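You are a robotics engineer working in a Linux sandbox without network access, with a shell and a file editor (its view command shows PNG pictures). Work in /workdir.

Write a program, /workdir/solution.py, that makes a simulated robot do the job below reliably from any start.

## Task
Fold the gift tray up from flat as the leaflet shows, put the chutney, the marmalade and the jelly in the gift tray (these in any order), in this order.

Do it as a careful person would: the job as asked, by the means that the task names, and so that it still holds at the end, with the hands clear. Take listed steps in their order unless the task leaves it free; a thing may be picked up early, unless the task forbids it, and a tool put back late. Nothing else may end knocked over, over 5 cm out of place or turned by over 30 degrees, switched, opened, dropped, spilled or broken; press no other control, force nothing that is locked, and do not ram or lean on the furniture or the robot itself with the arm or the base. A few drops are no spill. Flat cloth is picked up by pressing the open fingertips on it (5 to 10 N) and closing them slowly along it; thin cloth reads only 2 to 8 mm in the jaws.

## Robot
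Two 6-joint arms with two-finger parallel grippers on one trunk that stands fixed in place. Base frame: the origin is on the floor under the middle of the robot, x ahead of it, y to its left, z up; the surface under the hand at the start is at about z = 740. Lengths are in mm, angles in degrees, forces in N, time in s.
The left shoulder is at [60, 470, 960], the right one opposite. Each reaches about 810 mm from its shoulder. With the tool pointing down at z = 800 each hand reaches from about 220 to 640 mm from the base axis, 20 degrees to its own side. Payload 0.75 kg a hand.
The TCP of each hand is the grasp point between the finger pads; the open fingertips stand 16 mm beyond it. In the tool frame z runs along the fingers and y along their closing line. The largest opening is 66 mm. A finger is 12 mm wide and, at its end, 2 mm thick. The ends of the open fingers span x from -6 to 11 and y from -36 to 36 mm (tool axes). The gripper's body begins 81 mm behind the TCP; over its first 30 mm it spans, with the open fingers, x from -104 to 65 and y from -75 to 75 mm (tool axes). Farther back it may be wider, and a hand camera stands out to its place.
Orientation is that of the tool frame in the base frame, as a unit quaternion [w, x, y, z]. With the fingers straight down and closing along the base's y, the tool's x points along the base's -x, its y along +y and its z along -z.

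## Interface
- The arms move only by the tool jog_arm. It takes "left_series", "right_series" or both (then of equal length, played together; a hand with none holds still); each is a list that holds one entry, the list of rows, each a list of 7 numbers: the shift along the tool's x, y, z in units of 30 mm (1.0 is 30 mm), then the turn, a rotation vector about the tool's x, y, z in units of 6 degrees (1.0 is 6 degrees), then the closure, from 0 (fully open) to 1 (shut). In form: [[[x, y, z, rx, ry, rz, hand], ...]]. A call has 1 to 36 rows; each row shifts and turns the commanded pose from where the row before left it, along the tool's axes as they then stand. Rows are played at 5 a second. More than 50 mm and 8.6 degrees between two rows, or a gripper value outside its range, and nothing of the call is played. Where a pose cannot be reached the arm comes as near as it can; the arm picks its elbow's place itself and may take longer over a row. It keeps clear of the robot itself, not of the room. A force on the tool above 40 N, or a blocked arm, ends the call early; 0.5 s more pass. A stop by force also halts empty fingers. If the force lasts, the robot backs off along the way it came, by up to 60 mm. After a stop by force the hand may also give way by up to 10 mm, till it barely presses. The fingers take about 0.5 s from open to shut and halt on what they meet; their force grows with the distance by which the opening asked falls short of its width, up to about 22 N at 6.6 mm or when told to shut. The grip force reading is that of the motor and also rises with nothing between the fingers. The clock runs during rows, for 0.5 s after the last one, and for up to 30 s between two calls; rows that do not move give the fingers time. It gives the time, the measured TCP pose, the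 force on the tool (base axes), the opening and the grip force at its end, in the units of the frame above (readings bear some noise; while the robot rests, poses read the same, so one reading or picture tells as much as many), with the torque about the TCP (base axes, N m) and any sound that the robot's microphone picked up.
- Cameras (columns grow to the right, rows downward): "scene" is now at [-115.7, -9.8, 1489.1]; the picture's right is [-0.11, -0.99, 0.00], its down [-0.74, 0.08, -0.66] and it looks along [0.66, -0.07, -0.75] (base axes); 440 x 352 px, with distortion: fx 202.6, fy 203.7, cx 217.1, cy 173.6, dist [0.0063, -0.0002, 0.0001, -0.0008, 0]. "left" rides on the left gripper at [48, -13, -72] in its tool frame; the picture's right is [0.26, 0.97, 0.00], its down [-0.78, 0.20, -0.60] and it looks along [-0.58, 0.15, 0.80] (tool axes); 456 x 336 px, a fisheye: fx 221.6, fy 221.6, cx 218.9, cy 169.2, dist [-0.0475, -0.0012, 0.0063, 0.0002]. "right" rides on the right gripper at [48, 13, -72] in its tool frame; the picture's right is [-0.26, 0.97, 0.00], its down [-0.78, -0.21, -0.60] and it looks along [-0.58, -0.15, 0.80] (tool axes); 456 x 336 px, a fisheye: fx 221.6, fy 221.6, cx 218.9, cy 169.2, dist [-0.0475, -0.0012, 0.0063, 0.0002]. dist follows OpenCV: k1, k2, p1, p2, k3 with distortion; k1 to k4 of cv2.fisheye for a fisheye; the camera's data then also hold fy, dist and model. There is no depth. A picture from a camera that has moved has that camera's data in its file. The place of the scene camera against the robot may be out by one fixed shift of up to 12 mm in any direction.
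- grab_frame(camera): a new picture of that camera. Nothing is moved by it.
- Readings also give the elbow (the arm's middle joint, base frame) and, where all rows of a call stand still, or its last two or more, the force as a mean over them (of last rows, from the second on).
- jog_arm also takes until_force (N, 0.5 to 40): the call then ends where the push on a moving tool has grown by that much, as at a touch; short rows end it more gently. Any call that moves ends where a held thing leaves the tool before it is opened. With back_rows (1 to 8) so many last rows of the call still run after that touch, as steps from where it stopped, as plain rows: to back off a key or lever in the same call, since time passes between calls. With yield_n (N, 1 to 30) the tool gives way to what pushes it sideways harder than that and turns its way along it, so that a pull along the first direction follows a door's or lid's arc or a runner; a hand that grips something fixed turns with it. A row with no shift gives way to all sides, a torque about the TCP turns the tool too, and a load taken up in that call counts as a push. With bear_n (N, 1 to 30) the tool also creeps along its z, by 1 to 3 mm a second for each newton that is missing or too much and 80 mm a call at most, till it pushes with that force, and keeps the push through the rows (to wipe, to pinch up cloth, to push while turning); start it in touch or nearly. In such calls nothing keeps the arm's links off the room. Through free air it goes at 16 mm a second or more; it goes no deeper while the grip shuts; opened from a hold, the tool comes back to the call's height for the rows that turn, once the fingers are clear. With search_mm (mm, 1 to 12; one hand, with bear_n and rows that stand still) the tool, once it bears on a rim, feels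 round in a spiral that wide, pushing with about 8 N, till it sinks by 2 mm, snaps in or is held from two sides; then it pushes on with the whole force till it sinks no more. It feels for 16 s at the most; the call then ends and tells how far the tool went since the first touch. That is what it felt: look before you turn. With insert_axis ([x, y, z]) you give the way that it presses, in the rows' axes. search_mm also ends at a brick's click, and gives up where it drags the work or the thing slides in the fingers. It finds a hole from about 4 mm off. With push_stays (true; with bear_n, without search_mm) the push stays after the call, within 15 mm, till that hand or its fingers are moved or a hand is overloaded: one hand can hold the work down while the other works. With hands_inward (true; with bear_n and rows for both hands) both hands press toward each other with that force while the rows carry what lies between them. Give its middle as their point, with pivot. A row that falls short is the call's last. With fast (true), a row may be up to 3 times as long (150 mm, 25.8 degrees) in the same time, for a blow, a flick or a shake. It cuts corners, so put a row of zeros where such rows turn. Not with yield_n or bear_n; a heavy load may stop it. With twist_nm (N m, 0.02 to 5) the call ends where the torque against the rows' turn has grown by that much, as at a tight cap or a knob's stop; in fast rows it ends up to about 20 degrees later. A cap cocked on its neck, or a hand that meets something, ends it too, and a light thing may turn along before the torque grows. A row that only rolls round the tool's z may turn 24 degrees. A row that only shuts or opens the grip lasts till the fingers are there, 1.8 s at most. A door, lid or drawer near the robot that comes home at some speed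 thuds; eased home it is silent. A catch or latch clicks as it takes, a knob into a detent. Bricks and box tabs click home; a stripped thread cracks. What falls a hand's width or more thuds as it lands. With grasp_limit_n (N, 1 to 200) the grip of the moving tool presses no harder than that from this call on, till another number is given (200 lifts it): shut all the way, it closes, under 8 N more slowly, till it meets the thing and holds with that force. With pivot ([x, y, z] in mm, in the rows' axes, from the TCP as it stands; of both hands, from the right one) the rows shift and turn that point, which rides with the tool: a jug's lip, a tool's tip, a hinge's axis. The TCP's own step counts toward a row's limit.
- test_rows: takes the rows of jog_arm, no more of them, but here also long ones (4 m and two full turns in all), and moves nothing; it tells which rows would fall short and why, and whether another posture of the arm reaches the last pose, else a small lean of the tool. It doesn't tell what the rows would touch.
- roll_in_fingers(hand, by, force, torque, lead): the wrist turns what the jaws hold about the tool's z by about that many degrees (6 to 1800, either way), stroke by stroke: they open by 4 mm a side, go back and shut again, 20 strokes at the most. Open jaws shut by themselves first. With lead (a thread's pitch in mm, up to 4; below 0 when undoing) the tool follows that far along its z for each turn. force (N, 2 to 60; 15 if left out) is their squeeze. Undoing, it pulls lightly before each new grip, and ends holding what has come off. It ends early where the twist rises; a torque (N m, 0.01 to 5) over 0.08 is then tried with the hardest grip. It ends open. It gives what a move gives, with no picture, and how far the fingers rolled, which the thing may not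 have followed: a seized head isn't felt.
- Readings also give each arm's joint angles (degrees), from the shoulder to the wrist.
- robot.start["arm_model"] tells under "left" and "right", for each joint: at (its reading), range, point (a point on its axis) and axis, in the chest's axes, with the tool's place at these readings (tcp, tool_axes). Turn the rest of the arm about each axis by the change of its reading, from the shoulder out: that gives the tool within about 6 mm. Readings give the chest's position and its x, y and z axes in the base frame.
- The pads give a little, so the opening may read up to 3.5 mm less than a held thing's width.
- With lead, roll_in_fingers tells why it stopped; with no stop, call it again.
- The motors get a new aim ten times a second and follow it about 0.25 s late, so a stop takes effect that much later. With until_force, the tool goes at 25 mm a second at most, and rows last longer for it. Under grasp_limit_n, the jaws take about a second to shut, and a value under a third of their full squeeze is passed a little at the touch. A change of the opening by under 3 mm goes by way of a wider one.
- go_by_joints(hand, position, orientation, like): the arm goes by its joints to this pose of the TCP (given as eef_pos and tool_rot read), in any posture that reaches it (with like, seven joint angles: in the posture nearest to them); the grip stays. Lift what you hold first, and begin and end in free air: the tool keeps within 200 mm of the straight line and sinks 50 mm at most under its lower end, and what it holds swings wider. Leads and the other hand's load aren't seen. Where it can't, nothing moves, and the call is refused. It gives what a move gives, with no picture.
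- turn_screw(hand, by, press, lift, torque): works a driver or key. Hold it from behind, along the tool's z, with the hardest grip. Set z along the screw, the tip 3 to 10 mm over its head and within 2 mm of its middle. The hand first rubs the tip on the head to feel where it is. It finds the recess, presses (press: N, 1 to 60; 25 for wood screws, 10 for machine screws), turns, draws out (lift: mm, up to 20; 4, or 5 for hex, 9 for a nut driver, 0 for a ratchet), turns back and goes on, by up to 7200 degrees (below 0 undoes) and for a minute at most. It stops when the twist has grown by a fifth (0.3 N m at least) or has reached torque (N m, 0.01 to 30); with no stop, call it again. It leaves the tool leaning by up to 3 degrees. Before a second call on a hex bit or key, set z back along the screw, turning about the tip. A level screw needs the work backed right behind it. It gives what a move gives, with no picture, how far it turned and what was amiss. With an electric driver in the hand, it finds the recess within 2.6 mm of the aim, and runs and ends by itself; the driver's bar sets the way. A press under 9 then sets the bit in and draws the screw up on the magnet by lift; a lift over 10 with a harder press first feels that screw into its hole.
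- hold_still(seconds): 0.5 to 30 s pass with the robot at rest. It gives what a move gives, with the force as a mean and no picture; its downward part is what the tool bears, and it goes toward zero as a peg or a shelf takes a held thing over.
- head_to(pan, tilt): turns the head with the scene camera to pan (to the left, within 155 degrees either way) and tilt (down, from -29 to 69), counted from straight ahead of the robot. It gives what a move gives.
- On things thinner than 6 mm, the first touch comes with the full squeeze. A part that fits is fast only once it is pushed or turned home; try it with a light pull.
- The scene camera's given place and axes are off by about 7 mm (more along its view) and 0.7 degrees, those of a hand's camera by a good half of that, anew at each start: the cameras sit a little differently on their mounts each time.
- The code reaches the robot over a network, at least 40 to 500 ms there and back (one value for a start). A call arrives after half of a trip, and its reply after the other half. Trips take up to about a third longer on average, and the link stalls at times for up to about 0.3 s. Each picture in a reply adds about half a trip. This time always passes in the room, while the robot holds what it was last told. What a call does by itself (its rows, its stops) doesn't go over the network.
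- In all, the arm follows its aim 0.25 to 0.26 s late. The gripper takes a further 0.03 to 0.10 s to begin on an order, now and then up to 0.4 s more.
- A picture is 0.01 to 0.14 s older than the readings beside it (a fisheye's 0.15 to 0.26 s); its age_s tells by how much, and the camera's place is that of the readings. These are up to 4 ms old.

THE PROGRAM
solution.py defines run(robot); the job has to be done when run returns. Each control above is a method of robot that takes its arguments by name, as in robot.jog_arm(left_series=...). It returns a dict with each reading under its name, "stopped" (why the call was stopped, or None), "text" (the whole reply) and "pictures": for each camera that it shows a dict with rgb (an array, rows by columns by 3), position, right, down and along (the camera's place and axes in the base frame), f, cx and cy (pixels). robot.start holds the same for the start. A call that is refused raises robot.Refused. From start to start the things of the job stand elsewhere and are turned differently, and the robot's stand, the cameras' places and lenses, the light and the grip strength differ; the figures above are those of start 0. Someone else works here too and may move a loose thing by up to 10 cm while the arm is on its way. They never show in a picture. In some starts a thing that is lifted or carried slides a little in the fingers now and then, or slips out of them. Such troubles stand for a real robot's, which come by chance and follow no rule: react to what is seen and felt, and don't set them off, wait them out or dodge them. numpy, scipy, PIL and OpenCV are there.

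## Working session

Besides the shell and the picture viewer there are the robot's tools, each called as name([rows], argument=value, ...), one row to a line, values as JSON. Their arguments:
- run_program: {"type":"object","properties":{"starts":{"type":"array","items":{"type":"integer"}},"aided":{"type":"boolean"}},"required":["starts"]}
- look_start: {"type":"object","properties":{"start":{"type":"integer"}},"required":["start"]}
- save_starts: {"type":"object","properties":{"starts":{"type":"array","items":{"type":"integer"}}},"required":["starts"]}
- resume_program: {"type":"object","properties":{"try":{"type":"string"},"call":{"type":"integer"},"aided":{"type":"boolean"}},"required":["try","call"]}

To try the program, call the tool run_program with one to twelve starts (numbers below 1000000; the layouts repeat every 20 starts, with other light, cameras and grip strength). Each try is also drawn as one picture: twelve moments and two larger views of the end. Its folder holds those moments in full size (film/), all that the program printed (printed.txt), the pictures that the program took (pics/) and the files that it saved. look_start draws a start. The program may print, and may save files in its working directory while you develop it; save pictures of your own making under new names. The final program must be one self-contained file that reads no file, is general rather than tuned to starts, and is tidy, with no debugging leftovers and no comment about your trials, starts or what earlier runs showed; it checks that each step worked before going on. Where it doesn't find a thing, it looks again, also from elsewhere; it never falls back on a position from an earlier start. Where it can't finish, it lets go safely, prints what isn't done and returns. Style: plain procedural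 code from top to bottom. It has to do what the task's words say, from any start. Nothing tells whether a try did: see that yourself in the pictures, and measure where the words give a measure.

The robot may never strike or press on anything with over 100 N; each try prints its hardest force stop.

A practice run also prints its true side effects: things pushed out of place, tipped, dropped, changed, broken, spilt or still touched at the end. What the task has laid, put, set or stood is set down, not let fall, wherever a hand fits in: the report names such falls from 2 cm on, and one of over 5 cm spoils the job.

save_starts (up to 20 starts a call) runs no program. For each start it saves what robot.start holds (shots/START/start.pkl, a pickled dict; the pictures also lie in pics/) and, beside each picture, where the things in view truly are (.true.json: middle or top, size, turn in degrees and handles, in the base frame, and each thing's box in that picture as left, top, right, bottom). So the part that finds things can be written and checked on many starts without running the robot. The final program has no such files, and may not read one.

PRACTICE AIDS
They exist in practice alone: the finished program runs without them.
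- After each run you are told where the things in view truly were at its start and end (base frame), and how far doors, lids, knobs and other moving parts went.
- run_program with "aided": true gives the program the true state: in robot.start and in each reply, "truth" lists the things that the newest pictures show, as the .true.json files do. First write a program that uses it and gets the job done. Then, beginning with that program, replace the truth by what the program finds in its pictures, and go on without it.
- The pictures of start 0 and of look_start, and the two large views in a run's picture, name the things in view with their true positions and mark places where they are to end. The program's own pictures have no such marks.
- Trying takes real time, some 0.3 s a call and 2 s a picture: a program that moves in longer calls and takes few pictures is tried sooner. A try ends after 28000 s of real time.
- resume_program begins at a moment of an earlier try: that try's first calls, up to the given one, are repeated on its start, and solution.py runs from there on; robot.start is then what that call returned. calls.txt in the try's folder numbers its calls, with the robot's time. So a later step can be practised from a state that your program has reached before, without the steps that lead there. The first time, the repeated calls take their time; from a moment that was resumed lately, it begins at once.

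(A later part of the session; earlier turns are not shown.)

```bash
cd /workdir && ls && wc -l src/* && cat mk.sh && cat src/a_kin.py src/b_move.py
```

```text
__pycache__
col.py
e.py
ed.py
ends.py
final.py
fing.py
fing2.py
geo.py
jarsnaps.pkl
jl.py
lg.sh
lib.py
mk.sh
mont.py
old
ortho.py
pics
pv.py
rect.py
runs
sc.py
shots
solution.py
src
src_037
start0
sv.py
sysid.py
sysid2.py
t1.py
t10.py
t11.py
t12.py
t13.py
t14.py
t15.py
t16.py
t17.py
t2.py
t3.py
t4.py
t5.py
t6.py
t7.py
t8.py
t9.py
top.py
top2.py
v
   97 src/a_kin.py
  159 src/b_move.py
   43 src/c_cam.py
  203 src/d_model.py
  233 src/e_look.py
   64 src/f_hands.py
  155 src/g_jars.py
   94 src/h_room.py
  154 src/i_fold.py
   82 src/j_main.py
  112 src/x_dev.py
    9 src/y1.py
 1405 total
# sh mk.sh [STOP-prefix] [RESUME tuple]
cat src/a_kin.py src/b_move.py src/c_cam.py src/d_model.py src/e_look.py src/f_hands.py src/g_jars.py src/h_room.py src/i_fold.py src/j_main.py > final.py
cat final.py src/x_dev.py > solution.py
echo "STOP = '$1'" >> solution.py
echo "RESUME = ${2:-None}" >> solution.py
[ -n "$3" ] && cat src/$3.py >> solution.py
python3 -m py_compile solution.py
import re

import cv2
import numpy as np
from scipy.spatial.transform import Rotation

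TABLE = 740.0
SIGNS = (-1, 1)
HANDS = ("left", "right")
SIDE = {"left": 1, "right": -1}
OTHER = {"left": "right", "right": "left"}
TIP = np.array([4.3, 0.0, 16.0])
UP = np.array([0.0, 0.0, 1.0])
DOWN = np.diag([-1.0, 1.0, -1.0])
UPPER_ARM = np.array([59.55, 0.0, 300.0])
FOREARM = 300.0
WRIST_TO_TIP = TIP + [0, 0, 199.75]


def vec(*values):
    return np.array(values, float)


def unit(v):
    return np.asarray(v, float) / max(np.linalg.norm(v), 1e-9)


def rot(axis, degrees):
    """Rotation about the x, y or z axis."""
    c, s = np.cos(np.radians(degrees)), np.sin(np.radians(degrees))
    if axis == "x":
        return np.array([[1, 0, 0], [0, c, -s], [0, s, c]])
    if axis == "y":
        return np.array([[c, 0, s], [0, 1, 0], [-s, 0, c]])
    return np.array([[c, -s, 0], [s, c, 0], [0, 0, 1]])


def from_rotvec(v):
    return cv2.Rodrigues(np.asarray(v, float))[0]


def to_rotvec(R):
    return Rotation.from_matrix(R).as_rotvec()


def shoulder(hand):
    return vec(60, 470 * SIDE[hand], 960)


def forward(hand, q):
    """Fingertip place, tool axes, joint points and joint axes at these joint angles."""
    R0 = rot("z", q[0])
    R2 = R0 @ rot("y", q[1] + q[2] - 90)
    R3 = R2 @ rot("x", q[3])
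    R = R3 @ rot("y", q[4]) @ rot("x", q[5]) @ rot("y", 90)
    base = shoulder(hand)
    elbow = base + R0 @ rot("y", q[1]) @ UPPER_ARM
    wrist = elbow + FOREARM * R2[:, 0]
    points = np.array([base, base, elbow, wrist, wrist, wrist])
    axes = np.array([UP, R0[:, 1], R0[:, 1], R2[:, 0], R3[:, 1], R[:, 2]])
    return wrist + R @ WRIST_TO_TIP, R, points, axes


def inverse(hand, tip, R):
    """Joint angles (elbow up) that bring the fingertips to this pose."""
    w = tip - R @ WRIST_TO_TIP - shoulder(hand)
    upper = np.linalg.norm(UPPER_ARM)
    d = min(np.linalg.norm(w), upper + FOREARM - 0.5)
    kink = np.degrees(np.arctan2(UPPER_ARM[0], UPPER_ARM[2]))
    rise = np.degrees(np.arctan2(w[2], np.hypot(w[0], w[1])))
    a = np.degrees(np.arccos((upper ** 2 + d ** 2 - FOREARM ** 2) / (2 * upper * d)))
    b = np.degrees(np.arccos((FOREARM ** 2 + d ** 2 - upper ** 2) / (2 * FOREARM * d)))
    q0 = np.degrees(np.arctan2(w[1], w[0]))
    q1 = 90 - kink - rise - a
    q2 = 90 + b - rise - q1
    M = (rot("z", q0) @ rot("y", q1 + q2 - 90)).T @ R @ rot("y", -90)
    wrist = [np.arctan2(M[1, 0], -M[2, 0]), np.arccos(np.clip(M[0, 0], -1, 1)), np.arctan2(M[0, 1], M[0, 2])]
    return np.r_[q0, q1, q2, np.degrees(wrist)]


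def spare_reach(hand, tip, R):
    return 572 - np.linalg.norm(tip - R @ WRIST_TO_TIP - shoulder(hand))


def within_reach(hand, tip, R):
    """The same tool axes, leaning to the hand's own side as far as it takes to get there."""
    for lean in range(30):
        leaning = rot("x", -SIDE[hand] * lean) @ R
        if spare_reach(hand, tip, leaning) > 14:
            break
    return leaning


def joint_torques(hand, q, force):
    """Joint torques (N m) of a force at the fingertips."""
    tip, _, points, axes = forward(hand, q)
    return np.cross(axes, tip - points) @ force / 1000


STIFFNESS = vec(0.75, 4.6, 3.9, 1.36, 0.65, 0.18)
FRICTION = {"left": vec(0.31, 0.68, 0.56, 0.2, 0.2, 0.36), "right": vec(0.27, 0.84, 0.58, 0.2, 0.2, 0.34)}
SAG = vec(0, 0.15, 0.2, 0.7, 0.5, 0)

world = {}
arms = {}


class Trouble(Exception):
    """A step of the job did not work."""


def note(reply):
    world["reply"] = reply
    world["clicks"] += str(reply.get("heard")).count("click")
    return reply


def reading(hand):
    """Fingertip pose as the motors read it."""
    w, x, y, z = world["reply"][hand + "_tool_rot"]
    R = Rotation.from_quat([x, y, z, w]).as_matrix()
    return np.array(world["reply"][hand + "_eef_pos"], float) + R @ TIP, R


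def sag(hand, q):
    _, R, points, axes = forward(hand, q)
    links = [(0.8, 0.3 * points[1] + 0.7 * points[2], 1), (0.75, (points[2] + points[3]) / 2, 2),
             (0.85, points[3] + 90 * R[:, 2] - 12 * R[:, 0], 5)]
    return SAG * sum(mass * 0.00981 * np.cross(axes, at - points)[:, 2] * (np.arange(6) <= last)
                     for mass, at, last in links)


def take_stock(hand):
    """Make the hand's present pose its goal, and tell the robot so."""
    tip, R = reading(hand)
    q = inverse(hand, tip, R)
    tip, R = forward(hand, q + sag(hand, q))[:2]
    arms[hand].update(command=(tip, R), goal=true_pose(hand), q=q, way=np.zeros(6), push=np.zeros(3))
    command(hand, (tip, R))


def true_pose(hand):
    tip, R = reading(hand)
    return tip + arms[hand]["shift"], arms[hand]["twist"] @ R


def correct(hand, shift, twist):
    """Take in how far the hand truly lies from where it is read."""
    arm = arms[hand]
    tip, R = arm["goal"]
    arm.update(goal=(tip + shift - arm["shift"], twist @ arm["twist"].T @ R), shift=shift, twist=twist)


def aim_for(hand, tip, R, gap, push):
    """Joint aims and opening that bring the soft arm to a pose, against its friction and sag, pushing with a force."""
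    arm = arms[hand]
    q = inverse(hand, tip - arm["shift"], arm["twist"].T @ R)
    flex = 0.3 * joint_torques(hand, q, push - arm["push"]) / STIFFNESS
    arm["way"] = np.clip(arm["way"] + (q - arm["q"] + flex) / 0.05, -1, 1)
    arm.update(q=q, goal=(tip, R), gap=gap, push=push)
    return np.r_[q + sag(hand, q) + FRICTION[hand] * arm["way"] + arm["bias"] + joint_torques(hand, q, push) / STIFFNESS, gap]


def row_between(hand, pose, aim):
    (old_tip, old_R), (tip, R) = pose, forward(hand, aim)[:2]
    shift = old_R.T @ (tip - R @ TIP - old_tip + old_R @ TIP)
    return np.r_[shift / 30, np.degrees(to_rotvec(old_R.T @ R)) / 6, np.clip(1 - aim[6] / 66, 0, 1)]


def to(tip=None, R=None, gap=None, push=None, step=30.0, rows=1):
    """One leg of a path; what is left out stays as it is."""
    return {"tip": tip, "R": R, "gap": gap, "push": push, "step": step, "rows": rows}


def waypoints(hand, legs):
    tip, R = arms[hand]["goal"]
    gap, push = arms[hand]["gap"], arms[hand]["push"]
    points = []
    for leg in legs:
        tip1, R1, gap1, push1 = [old if leg[key] is None else leg[key]
                                 for key, old in (("tip", tip), ("R", R), ("gap", gap), ("push", push))]
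        turn = to_rotvec(R.T @ R1)
        n = int(np.ceil(max(leg["rows"], np.linalg.norm(tip1 - tip) / leg["step"], np.degrees(np.linalg.norm(turn)) / 5.5)))
        for t in np.arange(1, n + 1) / n:
            points.append((tip + t * (tip1 - tip), R @ from_rotvec(t * turn), gap + t * (gap1 - gap), push + t * (push1 - push)))
        tip, R, gap, push = tip1, R1, gap1, push1
    return points


def command(hand, pose):
    """Tell the robot the hand's commanded pose outright."""
    tip, R = pose
    x, y, z, w = Rotation.from_matrix(R).as_quat()
    note(world["robot"].go_by_joints(hand=hand, position=(tip - R @ TIP).tolist(), orientation=[w, x, y, z]))


def move_both(paths):
    """Play a path for each hand named."""
    points = {hand: waypoints(hand, legs) for hand, legs in paths.items()}
    rows, poses = {hand: [] for hand in paths}, {hand: [] for hand in paths}
    for i in range(max(len(p) for p in points.values())):
        aims = {hand: aim_for(hand, *p[min(i, len(p) - 1)]) for hand, p in points.items()}
        steps = [row_between(hand, arms[hand]["command"], aim) for hand, aim in aims.items()]
        parts = 1 + int(max(max(np.linalg.norm(step[:3]) / 1.5, np.linalg.norm(step[3:6]) / 1.25) for step in steps))
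        for hand, aim in aims.items():
            before = np.r_[inverse(hand, *arms[hand]["command"]), aim[6]]
            for between in np.linspace(before, aim, parts + 1)[1:]:
                rows[hand].append(row_between(hand, arms[hand]["command"], between).tolist())
                arms[hand]["command"] = forward(hand, between)[:2]
                poses[hand].append(arms[hand]["command"])
    done = 0
    while done < max(len(r) for r in rows.values()):
        reply = note(world["robot"].jog_arm(**{hand + "_series": [r[done:done + 36]] for hand, r in rows.items()}))
        if "out of reach" in reply["text"]:
            raise Trouble([line for line in reply["text"].split("\n") if "out of reach" in line][0])
        if not reply["stopped"]:
            done += 36
        elif "left the tool" in reply["stopped"]:
            done += int(re.search(r"stopped in row (\d+)", reply["text"])[1])
            for hand in sorted(HANDS, key=lambda hand: hand in paths):
                command(hand, poses[hand][done - 1] if hand in paths else arms[hand]["command"])
        else:
            raise Trouble(reply["stopped"])


def move(hand, *legs):
    move_both({hand: legs})


def jaws(hand, gap):
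    arms[hand]["gap"] = gap
    note(world["robot"].jog_arm(**{hand + "_series": [[[0, 0, 0, 0, 0, 0, 1 - gap / 66]]]}))


def width(hand):
    return world["reply"][hand + "_width"]


def settle(hand, within=1.0, tries=3):
    """Trim the command till the readings show the fingertips at their goal."""
    arm = arms[hand]
    for _ in range(tries):
        if np.linalg.norm(true_pose(hand)[0] - arm["goal"][0]) < within:
            return
        q = inverse(hand, *reading(hand))
        lag = inverse(hand, *arm["command"]) - q - sag(hand, q) - FRICTION[hand] * arm["way"]
        arm["bias"] = np.clip(arm["bias"] + 0.7 * (lag - arm["bias"]), -0.7, 0.7)
        arm["q"] = q
        move(hand, to(rows=2))


def rest_at(hand, tip):
    """Take the place where a contact has halted the fingertips as their goal."""
    arm = arms[hand]
    arm["goal"] = (tip, arm["goal"][1])
    arm["q"] = inverse(hand, tip - arm["shift"], arm["twist"].T @ arm["goal"][1])
```

```bash
cd /workdir && cat src/f_hands.py src/i_fold.py
```

```text
def route(hand, tip, R):
    """The legs to a pose with open fingers, by way of a height that clears the jars and the wrist's mid-range."""
    here, here_R = arms[hand]["goal"]
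    start, end = [vec(point[0], point[1], max(point[2], TABLE + 105)) for point in (here, tip)]
    halfway = [to((start + end) / 2, DOWN, 66)] if abs(yaw_of(R @ DOWN) - yaw_of(here_R @ DOWN)) > 120 else []
    return [to(push=0 * UP, rows=3 if arms[hand]["push"].any() else 1), to(start, step=15),
            *halfway, to(end, R, 66), to(tip, step=15), to(rows=2)]


def route_aside(hand):
    return route(hand, vec(300, 430 * SIDE[hand], 960), DOWN)


def hover(hand, tip, R):
    """Go to a pose over the tray and find the tray from there."""
    origin, axes = world["origin"], world["axes"]
    move(hand, *route(hand, tip, R))
    look(hand)
    if np.linalg.norm(world["origin"] - origin) > 45 or abs(yaw_of(axes.T @ world["axes"])) > 12:
        raise Trouble("the tray has been moved")


def touch(hand, tip, force):
    """Lower the fingertips on what lies at this point, take that for their true height, and press."""
    move(hand, to(tip + 3 * UP, step=4), to(tip - 2 * UP, push=-6 * UP, rows=4), to())
    above = true_pose(hand)[0][2] - tip[2]
    if above > 12:
        raise Trouble(f"something is under the {hand} hand")
    if above > -5:
        correct(hand, arms[hand]["shift"] - above * UP, arms[hand]["twist"])
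        rest_at(hand, tip)
    move(hand, to(tip, push=-force * UP, rows=2))


def hold(hand, x, y, force, lean_x=0, lean_y=30):
    """Press the card to the table with closed fingers."""
    R = within_reach(hand, at(x, y, 0), rot("y", lean_x) @ rot("x", -lean_y * SIDE[hand]) @ DOWN)
    hover(hand, at(x, y, 75), R)
    move(hand, to(at(x, y, 60), within_reach(hand, at(x, y, 0), R), 0, rows=3), to(at(x, y, 15), step=12))
    touch(hand, at(x, y, CARD), force)


def over_end(hand):
    """The pose over the hand's end of the tray from which its camera sees all of the card."""
    return at(0, 190 * SIDE[hand], 85), facing(-90 * SIDE[hand])


def inspect(hand, creases=()):
    """Let the tray go and measure these creases."""
    move_both({hand: route(hand, *over_end(hand)), OTHER[hand]: route_aside(OTHER[hand])})
    world.pop("yaw", None)
    look(hand, creases)


def let_go():
    """After a mishap: ease off, open the fingers unless one would be driven into the table, and rise."""
    for hand in HANDS:
        take_stock(hand)
        if abs(arms[hand]["goal"][1][2, 1]) < 0.3 or width(hand) > 30:
            jaws(hand, 66)
    for hand in sorted(HANDS, key=width, reverse=True):
        move(hand, *route(hand, *arms[hand]["goal"])[:2])


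def pad_at(x, y, z, side, R):
    """Where the open left hand has to be for the finger on that side of the tray to be at this point."""
    return at(x, y, z) + 33 * side * R[:, 1]


def finger_beside_edge(side, y, R, force):
    """Set the open left hand down with its outer finger on the table, just outside a long edge of the card."""
    hover("left", pad_at(104 * side, y, 70, side, R), R)
    move("left", to(pad_at(112 * side, y, 15, side, R), step=12), to(rows=2))
    look("left", close=True)
    touch("left", pad_at(109 * side, y, 0, side, R), force)


def loosen_wall(sx):
    """Break a long wall's crease: pin the wall down and lift the rest of the card by the opposite edge."""
    y = 0 if sx > 0 else 70
    hold("right", 69 * sx, y - 30, 18, lean_x=6 if sx > 0 else -12)
    R = within_reach("left", at(-80 * sx, y, 0), facing(90, -7 * sx))
    finger_beside_edge(-sx, y, R, 5)
    inward = sx * world["axes"][:, 0]

    def edge(a, push, **pace):
        c, s = np.cos(np.radians(a)), np.sin(np.radians(a))
        force = push[0] * (c * inward - s * UP) + push[1] * (s * inward + c * UP)
        return to(pad_at(sx * (HALF_WIDTH - 163 * c), y, 163 * s, -sx, R), push=force, **pace)

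    move_both({"left": [edge(0, (5, -5), rows=4), edge(0, (7, -2.5), rows=6), edge(0, (7, -1), rows=3)],
               "right": [to(push=-18 * UP - 3 * inward, rows=10)]})
    move("left", edge(2, (7, 0.3), step=1.5), edge(6, (7, 0.6), step=3), *[edge(a, (6.5 + sx, 1.3), step=4) for a in (13, 25, 42)], to())
    move("left", *[edge(a, (2.7, 1.2), step=6) for a in (33, 25, 18, 12)])
    move_both({"left": [to(push=0 * UP, rows=2), to(pad_at(-114 * sx, y, 22, -sx, R), rows=4)], "right": [to(push=-18 * UP, rows=2)]})
    expect(("wall", sx), 9)


def raise_wall(sx):
    """Sweep a long wall up and far over the floor, so that it springs back to upright."""
    hold("right", -2 * sx, -20, 20)
    R = within_reach("left", at(80 * sx, 55, 0), facing(90, 13, 22) if sx > 0 else facing(65, -13, 10))
    first = max(9, angle("wall", sx))
    finger_beside_edge(sx, 55, R, 2)
    inward, overlap = -sx * world["axes"][:, 0], min(11, WALL * np.sin(np.radians(first)))

    def sweep(a, effort=1, rows=1):
        c, s = np.cos(np.radians(a)), np.sin(np.radians(a))
        out, z = (WALL * c + 1.5 * s - overlap / 3, WALL * s - overlap) if a < 72 else (35 * c + 1.5 * s, 35 * s - 1.5 * c)
        force = (4.5 + 0.35 * max(0, a - 127)) * (s * inward + c * UP)
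        return to(pad_at(sx * (HALF_WIDTH + out), 55, z, sx, R), push=effort * force + 3 * max(0, 1 - a / 50) * inward, rows=rows)

    angles = np.r_[np.arange(first, 100, 6), np.arange(100, 164, 3), 163, 163]
    move("left", to(sweep(first)["tip"] - 8 * inward, push=0 * UP, rows=2, step=10), sweep(first, 0, rows=4))
    move_both({"left": [sweep(a) for a in angles],
               "right": [to(push=-22 * UP - 4 * np.sin(np.radians(max(a, 90))) * min(1, a / 50) * inward) for a in angles]})
    move("left", *[sweep(a, 0) for a in np.linspace(160, 90, 6)], to(pad_at(sx * (HALF_WIDTH + 17), 55, 40, sx, R)))
    expect(("wall", sx), 85)
    expect(("ear", sx, -1), -36, -36)


def fold_ears(hand):
    """Sweep the two ears at the hand's end far in, so that they spring back to lie across the end."""
    sy = SIDE[hand]
    hold(OTHER[hand], 0, -20 * sy, 15)
    hover(hand, *over_end(hand))

    def sweep(sx, a, z=9, clear=0, step=8):
        along, off, lean = [np.interp(a, [-50, 0, 45, 90, 130, 170], values)
                            for values in ([40, 43, 42, 38, 34, 30], [12, 7, 8, 13, 17, 11], [3, 14, 16, 6, 0, 0])]
        c, s = np.cos(np.radians(a)), np.sin(np.radians(a))
        tip = at(sx * (62 - along * s + (off + clear) * c), sy * (EAR_CREASE + along * c + (off + clear) * s), z)
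        return to(tip, within_reach(hand, tip, facing(0, sx * lean, sy * lean)), 0, step=step)

    for sx in (1, -1):
        if not ear_is_in(sx, sy):
            move(hand, sweep(sx, -50, 80, 8, 30), sweep(sx, -50, 9, 8, 12))
            move(hand, *[sweep(sx, a) for a in np.linspace(-50, 172, 21)], to())
            move(hand, *[sweep(sx, a) for a in np.linspace(156, 90, 5)], sweep(sx, 80, 80, 0, 12))
            expect(("ear", sx, sy), 88)
            # The sweep presses the long wall outward; nudge it upright again.
            R = within_reach(hand, at(88 * sx, 100 * sy, 35), facing(0))
            move(hand, *[to(at(x * sx, 100 * sy, z), R, step=step) for x, z, step in ((90, 70, 25), (90, 35, 12), (66, 35, 5), (66, 35, 5), (80, 40, 8), (80, 80, 15))])


def ear_is_in(sx, sy):
    return angle("ear", sx, sy) > 70


def loosen_end(hand):
    """Break an end wall's crease: take the near wall and tip the tray up on that end."""
    sy = SIDE[hand]
    hover(hand, at(-35, 130 * sy, 90), facing(-90 * sy))
    grip, R, pivot = at(-59.5, 78 * sy, 7), facing(-90 * sy, 0, -10 * sy), at(0, HALF_LENGTH * sy, 0)
    move(hand, to(at(-63, 74 * sy, 64), R, 30, step=12), to(), to(grip, step=12), to(gap=0, rows=4), to(rows=2))

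    def tip_up(a):
        turn = from_rotvec(-sy * np.radians(a) * world["axes"][:, 0])
        return to(pivot + turn @ (grip - pivot) + 7 * UP * min(1, a / 12), turn @ R)

    move(hand, *[tip_up(a) for a in np.linspace(0, 50, 13)], to())
    move(hand, *[tip_up(a) for a in np.linspace(50, 0, 11)], to(rows=2), to(gap=30, rows=3), to(at(-63, 74 * sy, 65), step=15))
    expect(("outer", sy), 20)


def roll_end(hand):
    """Push the end wall up, roll the inner wall over the ears, pinch the two and push the tabs into their slots."""
    sy = SIDE[hand]
    hold(OTHER[hand], 0, -10 * sy, 16, lean_y=28)
    hover(hand, *over_end(hand))
    R, inward = facing(0), -sy * world["axes"][:, 1]
    rest = vec(*[angle(name, sy) for name in END])

    def finger(out, z, gap=66, push=0 * UP, **pace):
        """A leg for the finger nearer to the tray's middle."""
        return to(at(0, sy * (HALF_LENGTH + out + gap / 2), z), R, gap, push, **pace)

    def on_inner_wall(angles, along, off=CARD / 2):
        turns = np.radians(np.cumsum(angles))
        return [WALL, RIM, along] @ np.c_[np.cos(turns), np.sin(turns)] + [off * np.sin(turns[2]), CARD / 2 - off * np.cos(turns[2])]

    if rest[1] < 20:
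        move(hand, finger(108, 75, 20, step=15), finger(108, 14, 20, step=12))
        touch(hand, finger(108, 0, 20)["tip"], 0)
        legs = [finger(*on_inner_wall([a, min(5, a / 5), min(5, a / 5)], INNER + 1) + [6.6, -14], 20 if a < 45 else 66,
                       inward * min(3, 1.2 / np.sin(np.radians(a))), step=8) for a in np.linspace(10, 90, 17)]
    else:
        legs = [finger(on_inner_wall(rest, 26, 16)[0], 100), finger(*on_inner_wall(rest, 26, 16), step=12),
                *[finger(*on_inner_wall([a, rest[1] + 16, rest[2]], 26), 66, inward - 2 * UP, step=5) for a in (rest[0] + 12, 76, 90)]]
    for out, z, gap, push in ((-24, 68, 66, inward), (-24, 52, 46, -4 * UP), (-25, 40, 35, -3 * UP), (-26, 32, 28, -4 * UP), (-26, 12, 28, -4 * UP)):
        if z < legs[-1]["tip"][2] - TABLE - 5:
            legs.append(finger(out, z, gap, push, step=4.5))
    world["clicks"] = 0
    move(hand, *legs, to())
    for gap in (6.5, 5, 3):
        # Closing on the way up lifts the tabs over the floor; sliding down pinched drags them into the slots.
        move(hand, finger(-20, 17, 22, 2 * UP, rows=2), finger(-14, 22, 16, 4 * UP, rows=2), finger(-8, 26, 10, 4 * UP, rows=2), to())
        move(hand, to(gap=gap, push=0 * UP), to(rows=2))
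        move(hand, finger(-3 - gap / 2, 12, gap, -12 * UP, rows=6), to(rows=2))
        rest_at(hand, finger(-3 - gap / 2, in_tray(true_pose(hand)[0])[2], gap)["tip"])
        move(hand, to(push=0 * UP, rows=2), finger(-23, 16, 28, rows=3), finger(-25, 12, 28))
        if world["clicks"]:
            break
    move(hand, finger(-20, 60, 28, step=12))
    expect(("outer", sy), *([90, 90, 90] if world["clicks"] else [50, 54, 45]))


def seat_end(hand):
    """Press on the rim over both tabs, so that they are home."""
    sy = SIDE[hand]
    R = within_reach(hand, at(0, 112 * sy, WALL), facing(-90 * sy))
    hover(hand, at(0, 115 * sy, 75), R)
    move(hand, to(at(0, 115 * sy, 56), step=7))
    settle(hand)
    move(hand, to(at(0, 115 * sy, 47), step=4), to(at(0, 115 * sy, 43), push=-18 * UP, rows=4), to(rows=2), to(at(0, 115 * sy, 60), push=0 * UP, rows=4))
    world["seated"].add(sy)
```

```bash
cd /workdir && cat src/h_room.py src/j_main.py src/x_dev.py
```

```text
def work_place():
    """Where both hands reach all of the card, and all of it lies on the table."""
    x = np.clip(world["edge"] + 122, 390, 430)
    return vec(x, 0.6 * (x - 390) + 5, TABLE)


def is_in_place():
    return apart(world["origin"], work_place()) < 25 and abs(yaw_of(world["axes"])) < 9


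def slide_poses(origin, yaw):
    """The tray's poses on its way to the work place."""
    steps = 2 + int(max(apart(origin, work_place()) / 7, abs(yaw) / 2.5))
    return [(origin + t * (work_place() - origin), rot("z", (1 - t) * yaw)) for t in np.linspace(0, 1, steps)]


def is_in_the_way(foot, margin=0):
    """Whether the card or the hands would meet a jar here, in sliding the tray or in folding it."""
    poses = [(world["origin"], world["axes"])] if is_in_place() else slide_poses(world["origin"], yaw_of(world["axes"]))
    zones = [(poses[-1], (189, 252)), (poses[-1], (64, 304))] + [(pose, size) for pose in poses for size in ((150, 215), (106, 264))]
    return any(np.all(np.abs((foot - origin) @ axes)[:2] < vec(*size) + margin) for (origin, axes), size in zones)


def park(name):
    """Stand a jar on the nearest spot of bare table beside the work place."""
    feet, picture = world["jars"], world["view"]
    xs, ys = np.arange(max(world["edge"] + 50, 280), 760, 15), np.arange(min([-345] + [foot[1] for foot in feet.values()]), 480, 15)
    covered = from_above(picture, camera_of(picture), picture["pink"] * (picture["light"] > 0.5), xs, ys, TABLE).ravel() > 0.25
    grid = np.array([(x, y, TABLE) for x in xs for y in ys])
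    aside = np.array([not is_in_the_way(spot, 25) for spot in grid])

    def cost(spot):
        clutter = np.sum(np.linalg.norm(grid[covered & aside] - spot, axis=1) < 120)
        stretch = min(apart(spot, shoulder(hand)) for hand in HANDS) - 550
        return apart(spot, feet[name]) + max(0, 350 - spot[0]) + 8 * clutter + 5 * max(0, stretch)

    for spot in sorted(grid[aside & (grid[:, 0] < 640)], key=cost):
        if all(apart(spot, other) > 90 for other in others(name)) and plan_carry(name, spot):
            return move_jar(name, spot)
    raise Trouble(f"there is no free place for the {name}")


def slide_tray():
    """Press on the card with both hands and slide it to the work place."""
    spots, views = {}, []
    for hand in HANDS:
        spots[hand] = vec(0, SIDE[hand] * (60 if walls_up() else np.clip(100 - SIDE[hand] * world["origin"][1], 90, 190)), 0)
        hold(hand, 0, spots[hand][1], 9, lean_y=17)
        views.append(np.r_[world["origin"], yaw_of(world["axes"])])
    *origin, yaw = np.mean(views, 0)
    poses, paths, ends = slide_poses(vec(*origin), yaw), {}, {}
    for hand in HANDS:
        tips = np.array([place + axes @ spots[hand] for place, axes in poses])
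        tips += arms[hand]["goal"][0] - tips[0]
        upright = rot("x", -17 * SIDE[hand]) @ DOWN
        paths[hand] = [to(tip, within_reach(hand, tip, upright), push=-9 * UP + 1.5 * unit(tip - last)) for last, tip in zip(tips, tips[1:])]
        ends[hand] = tips[-1]
    for _ in range(4):
        move_both({hand: paths[hand] + [to()] for hand in HANDS})
        short = {hand: (ends[hand] - true_pose(hand)[0]) * [1, 1, 0] for hand in HANDS}
        stretch = (short["left"] - short["right"]) * [0, 0.5, 0]
        short = {hand: short[hand] - SIDE[hand] * stretch for hand in HANDS}
        if max(np.linalg.norm(left) for left in short.values()) < 4:
            break
        paths = {hand: [to(arms[hand]["goal"][0] + short[hand], step=5)] for hand in HANDS}
    for hand in HANDS:
        rest_at(hand, vec(*true_pose(hand)[0][:2], ends[hand][2]))
    move_both({hand: [to(push=-9 * UP, rows=2)] for hand in HANDS})
    world.update(origin=work_place(), axes=np.eye(3))
    inspect("left")


def look_round():
    move_both({hand: route_aside(hand) for hand in HANDS})
    for hand in HANDS:
        if np.abs(inverse(hand, *reading(hand)) - arms[hand]["q"]).max() > 1.5:
            command(hand, arms[hand]["command"])
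    survey()


def make_room():
    """Clear the jars out of the way and bring the tray to the work place."""
    for _ in range(8):
        blocking = [name for name in JARS if is_in_the_way(world["jars"][name])]
        if blocking:
            park(max(blocking, key=lambda name: abs(world["jars"][name][1])))
        elif is_in_place():
            return
        else:
            slide_tray()
            look_round()
    raise Trouble("there is no room to fold the tray")


def attempt(what, step):
    """Try a step till it tells that it is done, looking round before each try."""
    for tries in range(6):
        try:
            if tries:
                let_go()
            look_round()
            if step(tries):
                return
            print(f"{what}: not done yet")
        except (Trouble, world["robot"].Refused) as trouble:
            print(f"{what}: {trouble}")
    let_go()
    raise Trouble(f"could not {what}")


def fold(what, action, hand, creases, is_done):
    """One step of the folding, checked by measuring these creases with this hand's camera."""
    def step(tries):
        make_room()
        if tries:
            inspect(hand, creases)
        if not is_done():
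            action()
            inspect(hand, creases)
        return is_done()

    if not is_done():
        attempt(what, step)


def fold_tray():
    walls = [("wall", sx) for sx in SIGNS]
    for sx, name in ((1, "far"), (-1, "near")):
        fold(f"loosen the {name} wall", lambda: loosen_wall(sx), "left", walls, lambda: angle("wall", sx) > 7)
    for sx, name in ((1, "far"), (-1, "near")):
        fold(f"raise the {name} wall", lambda: raise_wall(sx), "left", walls, lambda: angle("wall", sx) > 75)
    for hand, sy in SIDE.items():
        ears = [("ear", sx, sy) for sx in SIGNS]
        fold(f"fold the {hand} ears in", lambda: fold_ears(hand), hand, walls + ears, lambda: all(ear_is_in(sx, sy) for sx in SIGNS))
    for hand, sy in SIDE.items():
        end = [(name, sy) for name in END]
        world["clicks"] = 0
        fold(f"loosen the {hand} end", lambda: loosen_end(hand), hand, end[:1], lambda: angle("outer", sy) > 11)
        fold(f"roll the {hand} end in", lambda: roll_end(hand), hand, end, lambda: world["clicks"] and angle("outer", sy) > 78)
        fold(f"seat the {hand} end", lambda: seat_end(hand), hand, end, lambda: sy in world["seated"] and angle("outer", sy) > 78)


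def pack_jars():
    for _ in range(3):
        right, middle, left = sorted(JARS, key=lambda name: in_tray(world["jars"][name])[1])
        for name, y in ((middle, 0), (right, -66), (left, 66)):
            if not is_packed(name):
                attempt(f"put the {name} in", lambda tries: pack(name, y))
        look_round()
        if all(is_packed(name) for name in JARS):
            return
    raise Trouble("the jars do not stay in the tray")


def begin(robot):
    world.update(robot=robot, reply=robot.start, angles=np.zeros(len(CREASES)), jars={}, seated=set(), clicks=0)
    world["casts"] = {camera: measure_cast(picture) for camera, picture in robot.start["pictures"].items()}
    for hand in HANDS:
        arms[hand] = {"bias": np.zeros(6), "gap": 66.0, "shift": np.zeros(3), "twist": np.eye(3), "errors": [np.zeros(4)], "spins": []}
        calibrate_camera(hand, add_colours(robot.start["pictures"][hand], world["casts"][hand]))
    for hand in HANDS:
        take_stock(hand)


def run(robot):
    try:
        begin(robot)
        fold_tray()
        pack_jars()
        print("The tray is folded and holds the three jars.")
    except (Trouble, robot.Refused) as trouble:
        undone = ["folding the tray"] * (len(world["seated"]) < 2)
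        undone += [f"putting the {name} in" for name in JARS if name not in world["jars"] or not is_packed(name)]
        print(f"Stopped: {trouble}. Not done: {', '.join(undone)}.")


# ---- dev helpers
import pickle, time, sys, copy, traceback
np.set_printoptions(precision=1, suppress=True, linewidth=200)
LOG = open("log.txt", "w")
DEV = {"n": 0, "snaps": 0, "A": np.zeros(12), "told": np.zeros(12), "T": {}, "flip": None}
NAMES = "N F nr nl fr fl Ro Rr Ri Lo Lr Li".split()
def log(*a): _print(*a, file=LOG, flush=True)
_print = print
def print(*a):
    _print(*[str(x)[:110] for x in a]); log("PRINT", *a)

def take_truth(r):
    T = {t["name"]: t for t in r.get("truth", []) or []}
    DEV["T"].update(T)
    if "gift tray" in T and DEV["flip"] is None: DEV["flip"] = np.sin(np.radians(T["gift tray"]["yaw"])) < 0
    N, F, L, R = ("front", "back", "left", "right") if DEV["flip"] else ("back", "front", "right", "left")
    for i, k in enumerate(CREASES):
        if k[0] == "wall": n = (N if k[1] < 0 else F) + " wall"
        elif k[0] == "ear": n = (R if k[2] < 0 else L) + " " + (N if k[1] < 0 else F) + " ear"
        else: n = (R if k[1] < 0 else L) + {"outer": " outer wall", "rim": " wall top", "inner": " inner wall"}[k[0]]
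        if "gift tray " + n in T: DEV["A"][i] = T["gift tray " + n]["now"]

def changed():
    A, told = DEV["A"], DEV["told"]
    s = " ".join("%s=%.0f" % (n, a) for n, a, b in zip(NAMES, A, told) if abs(a - b) > 1.4)
    DEV["told"] = np.where(abs(A - told) > 1.4, A, told)
    g = DEV["T"].get("gift tray")
    if g:
        p = np.r_[g["centre"][:2], g["yaw"] % 180 - 90]
        if np.abs(p - DEV.get("p", 0)).max() > 2: DEV["p"] = p; s += " @%s" % p.round().astype(int)
    for n in JARS:
        j = DEV["T"].get(n)
        if j:
            p = np.r_[j["centre"], j.get("tilt") or 0]
            if np.abs(p - DEV.get(n, 0)).max() > 2: DEV[n] = p; s += " %s%s" % (n[:3], p.round().astype(int))
    return s

def caller():
    f = sys._getframe(2)
    while f.f_code.co_name in ("move", "move_both", "command", "jaws", "grab", "call"): f = f.f_back
    return "%s:%d" % (f.f_code.co_name, f.f_lineno - f.f_code.co_firstlineno)

class Counter:
    def __init__(self, robot): self.r = robot; self.start = robot.start; self.Refused = robot.Refused
    def __getattr__(self, name):
        def call(**k):
            DEV["n"] += 1
            r = getattr(self.r, name)(**k)
            take_truth(r)
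            if name == "grab_frame":
                DEV["snaps"] += 1
                pickle.dump({"pic": r["pictures"][k["camera"]], "cam": k["camera"], "T": DEV["T"], "A": DEV["A"], "arms": arms, "by": caller(), "args": DEV.get("args"),
                             "world": {a: ({x: y for x, y in b.items() if x != "pictures"} if a == "reply" else b) for a, b in world.items() if a != "robot"}}, open("snap_%03d.pkl" % DEV["snaps"], "wb"))
                return r
            with open("data.pkl", "ab") as f: pickle.dump(({a: v for a, v in r.items() if a not in ("pictures",)}, arms), f)
            s = ""
            for h in HANDS:
                if (h + "_series" in k or k.get("hand") == h) and "origin" in world:
                    old, world["reply"] = world["reply"], r
                    s += " %s%s e%s w%.0f" % (h[0], in_tray(true_pose(h)[0]).round().astype(int), ((true_pose(h)[0] - arms[h]["goal"][0]) @ world["axes"]).round().astype(int), r[h + "_width"])
                    world["reply"] = old
            known = ("clock", "left_", "right_", "chest", "head pan", "stops so far", "left joints allow", "right joints allow")
            extra = [l[:110] for l in r["text"].split("\n") if l and not l.startswith(known)]
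            log(re.sub(r"\[ ", "[", re.sub(" +", " ", "#%d %s%s | %s %s" % (DEV["n"], caller(), s, changed(), "!! %s" % extra if extra else ""))))
            return r
        return call

_look, _look_at_jar, _survey, _attempt, _begin, _run, _touch = look, look_at_jar, survey, attempt, begin, run, touch
def tray_err():
    g = DEV["T"].get("gift tray")
    est = np.r_[world["origin"][:2], yaw_of(world["axes"])]
    return "err%s" % (est - np.r_[g["centre"][:2], g["yaw"] % 180 - 90]).round().astype(int) if g else "at%s" % est.round().astype(int)
def look(hand, creases=(), close=False):
    DEV["args"] = (creases, close)
    try: F = _look(hand, creases, close)
    except Trouble:
        log("  look", DEV["snaps"], hand, "FAILED"); raise
    log("  look", DEV["snaps"], hand[0], "%d %.2f" % (F["good"], F["share"]), tray_err(), "dz%.1f" % arms[hand]["shift"][2], "tw", np.degrees(to_rotvec(arms[hand]["twist"]))[:2],
        " ".join("%s=%.0f(%.0f)" % (n, a, b) for n, a, b, k in zip(NAMES, world["angles"], DEV["A"], CREASES) if k in creases or DEV["T"] and abs(a - b) > 12))
    return F
def look_at_jar(hand, name):
    DEV["args"] = name
    try: d = _look_at_jar(hand, name)
    except Trouble:
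        log("  jar", DEV["snaps"], hand, name, "FAILED"); raise
    j = DEV["T"].get(name)
    log("  jar", DEV["snaps"], hand[0], name, "moved %.1f" % d, "err", (world["jars"][name][:2] - (j["centre"][:2] if j else 0)).round(), "dz%.1f" % arms[hand]["shift"][2])
    return d
def survey():
    _survey()
    log("  survey", DEV["snaps"], tray_err(), "edge %d" % world["edge"], *[(world["jars"][n][:2] - (DEV["T"][n]["centre"][:2] if n in DEV["T"] else 0)).round().astype(int) for n in JARS], changed())
def touch(hand, tip, force):
    z = arms[hand]["shift"][2]; _touch(hand, tip, force); log("  touch", hand[0], "%.1f" % (z - arms[hand]["shift"][2]))
class Enough(Exception): pass
def attempt(what, step):
    if STOP and what.startswith(STOP): 
        pickle.dump(({k: v for k, v in world.items() if k != "robot"}, arms, DEV), open("stage%d.pkl" % DEV["n"], "wb")); log("== stop call", DEV["n"]); raise Enough()
    pickle.dump(({k: v for k, v in world.items() if k != "robot"}, arms, DEV), open("stage%d.pkl" % DEV["n"], "wb"))
    log("==", what, "call", DEV["n"], "t=%d" % world["reply"]["clock"])
    _attempt(what, step)
def begin(robot):
    if not RESUME:
        take_truth(robot.start); return _begin(robot)
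    w, a, d = pickle.load(open("/workdir/runs/%s/stage%d.pkl" % RESUME, "rb"))
    world.update(w); arms.update(a); DEV.update(d); world["robot"] = robot
def run(robot):
    try: _run(Counter(robot))
    except Enough: pass
    except Exception: log(traceback.format_exc()); raise
    log("END t=%d" % world["reply"]["clock"], " ".join("%s=%.0f" % x for x in zip(NAMES, DEV["A"])))
```

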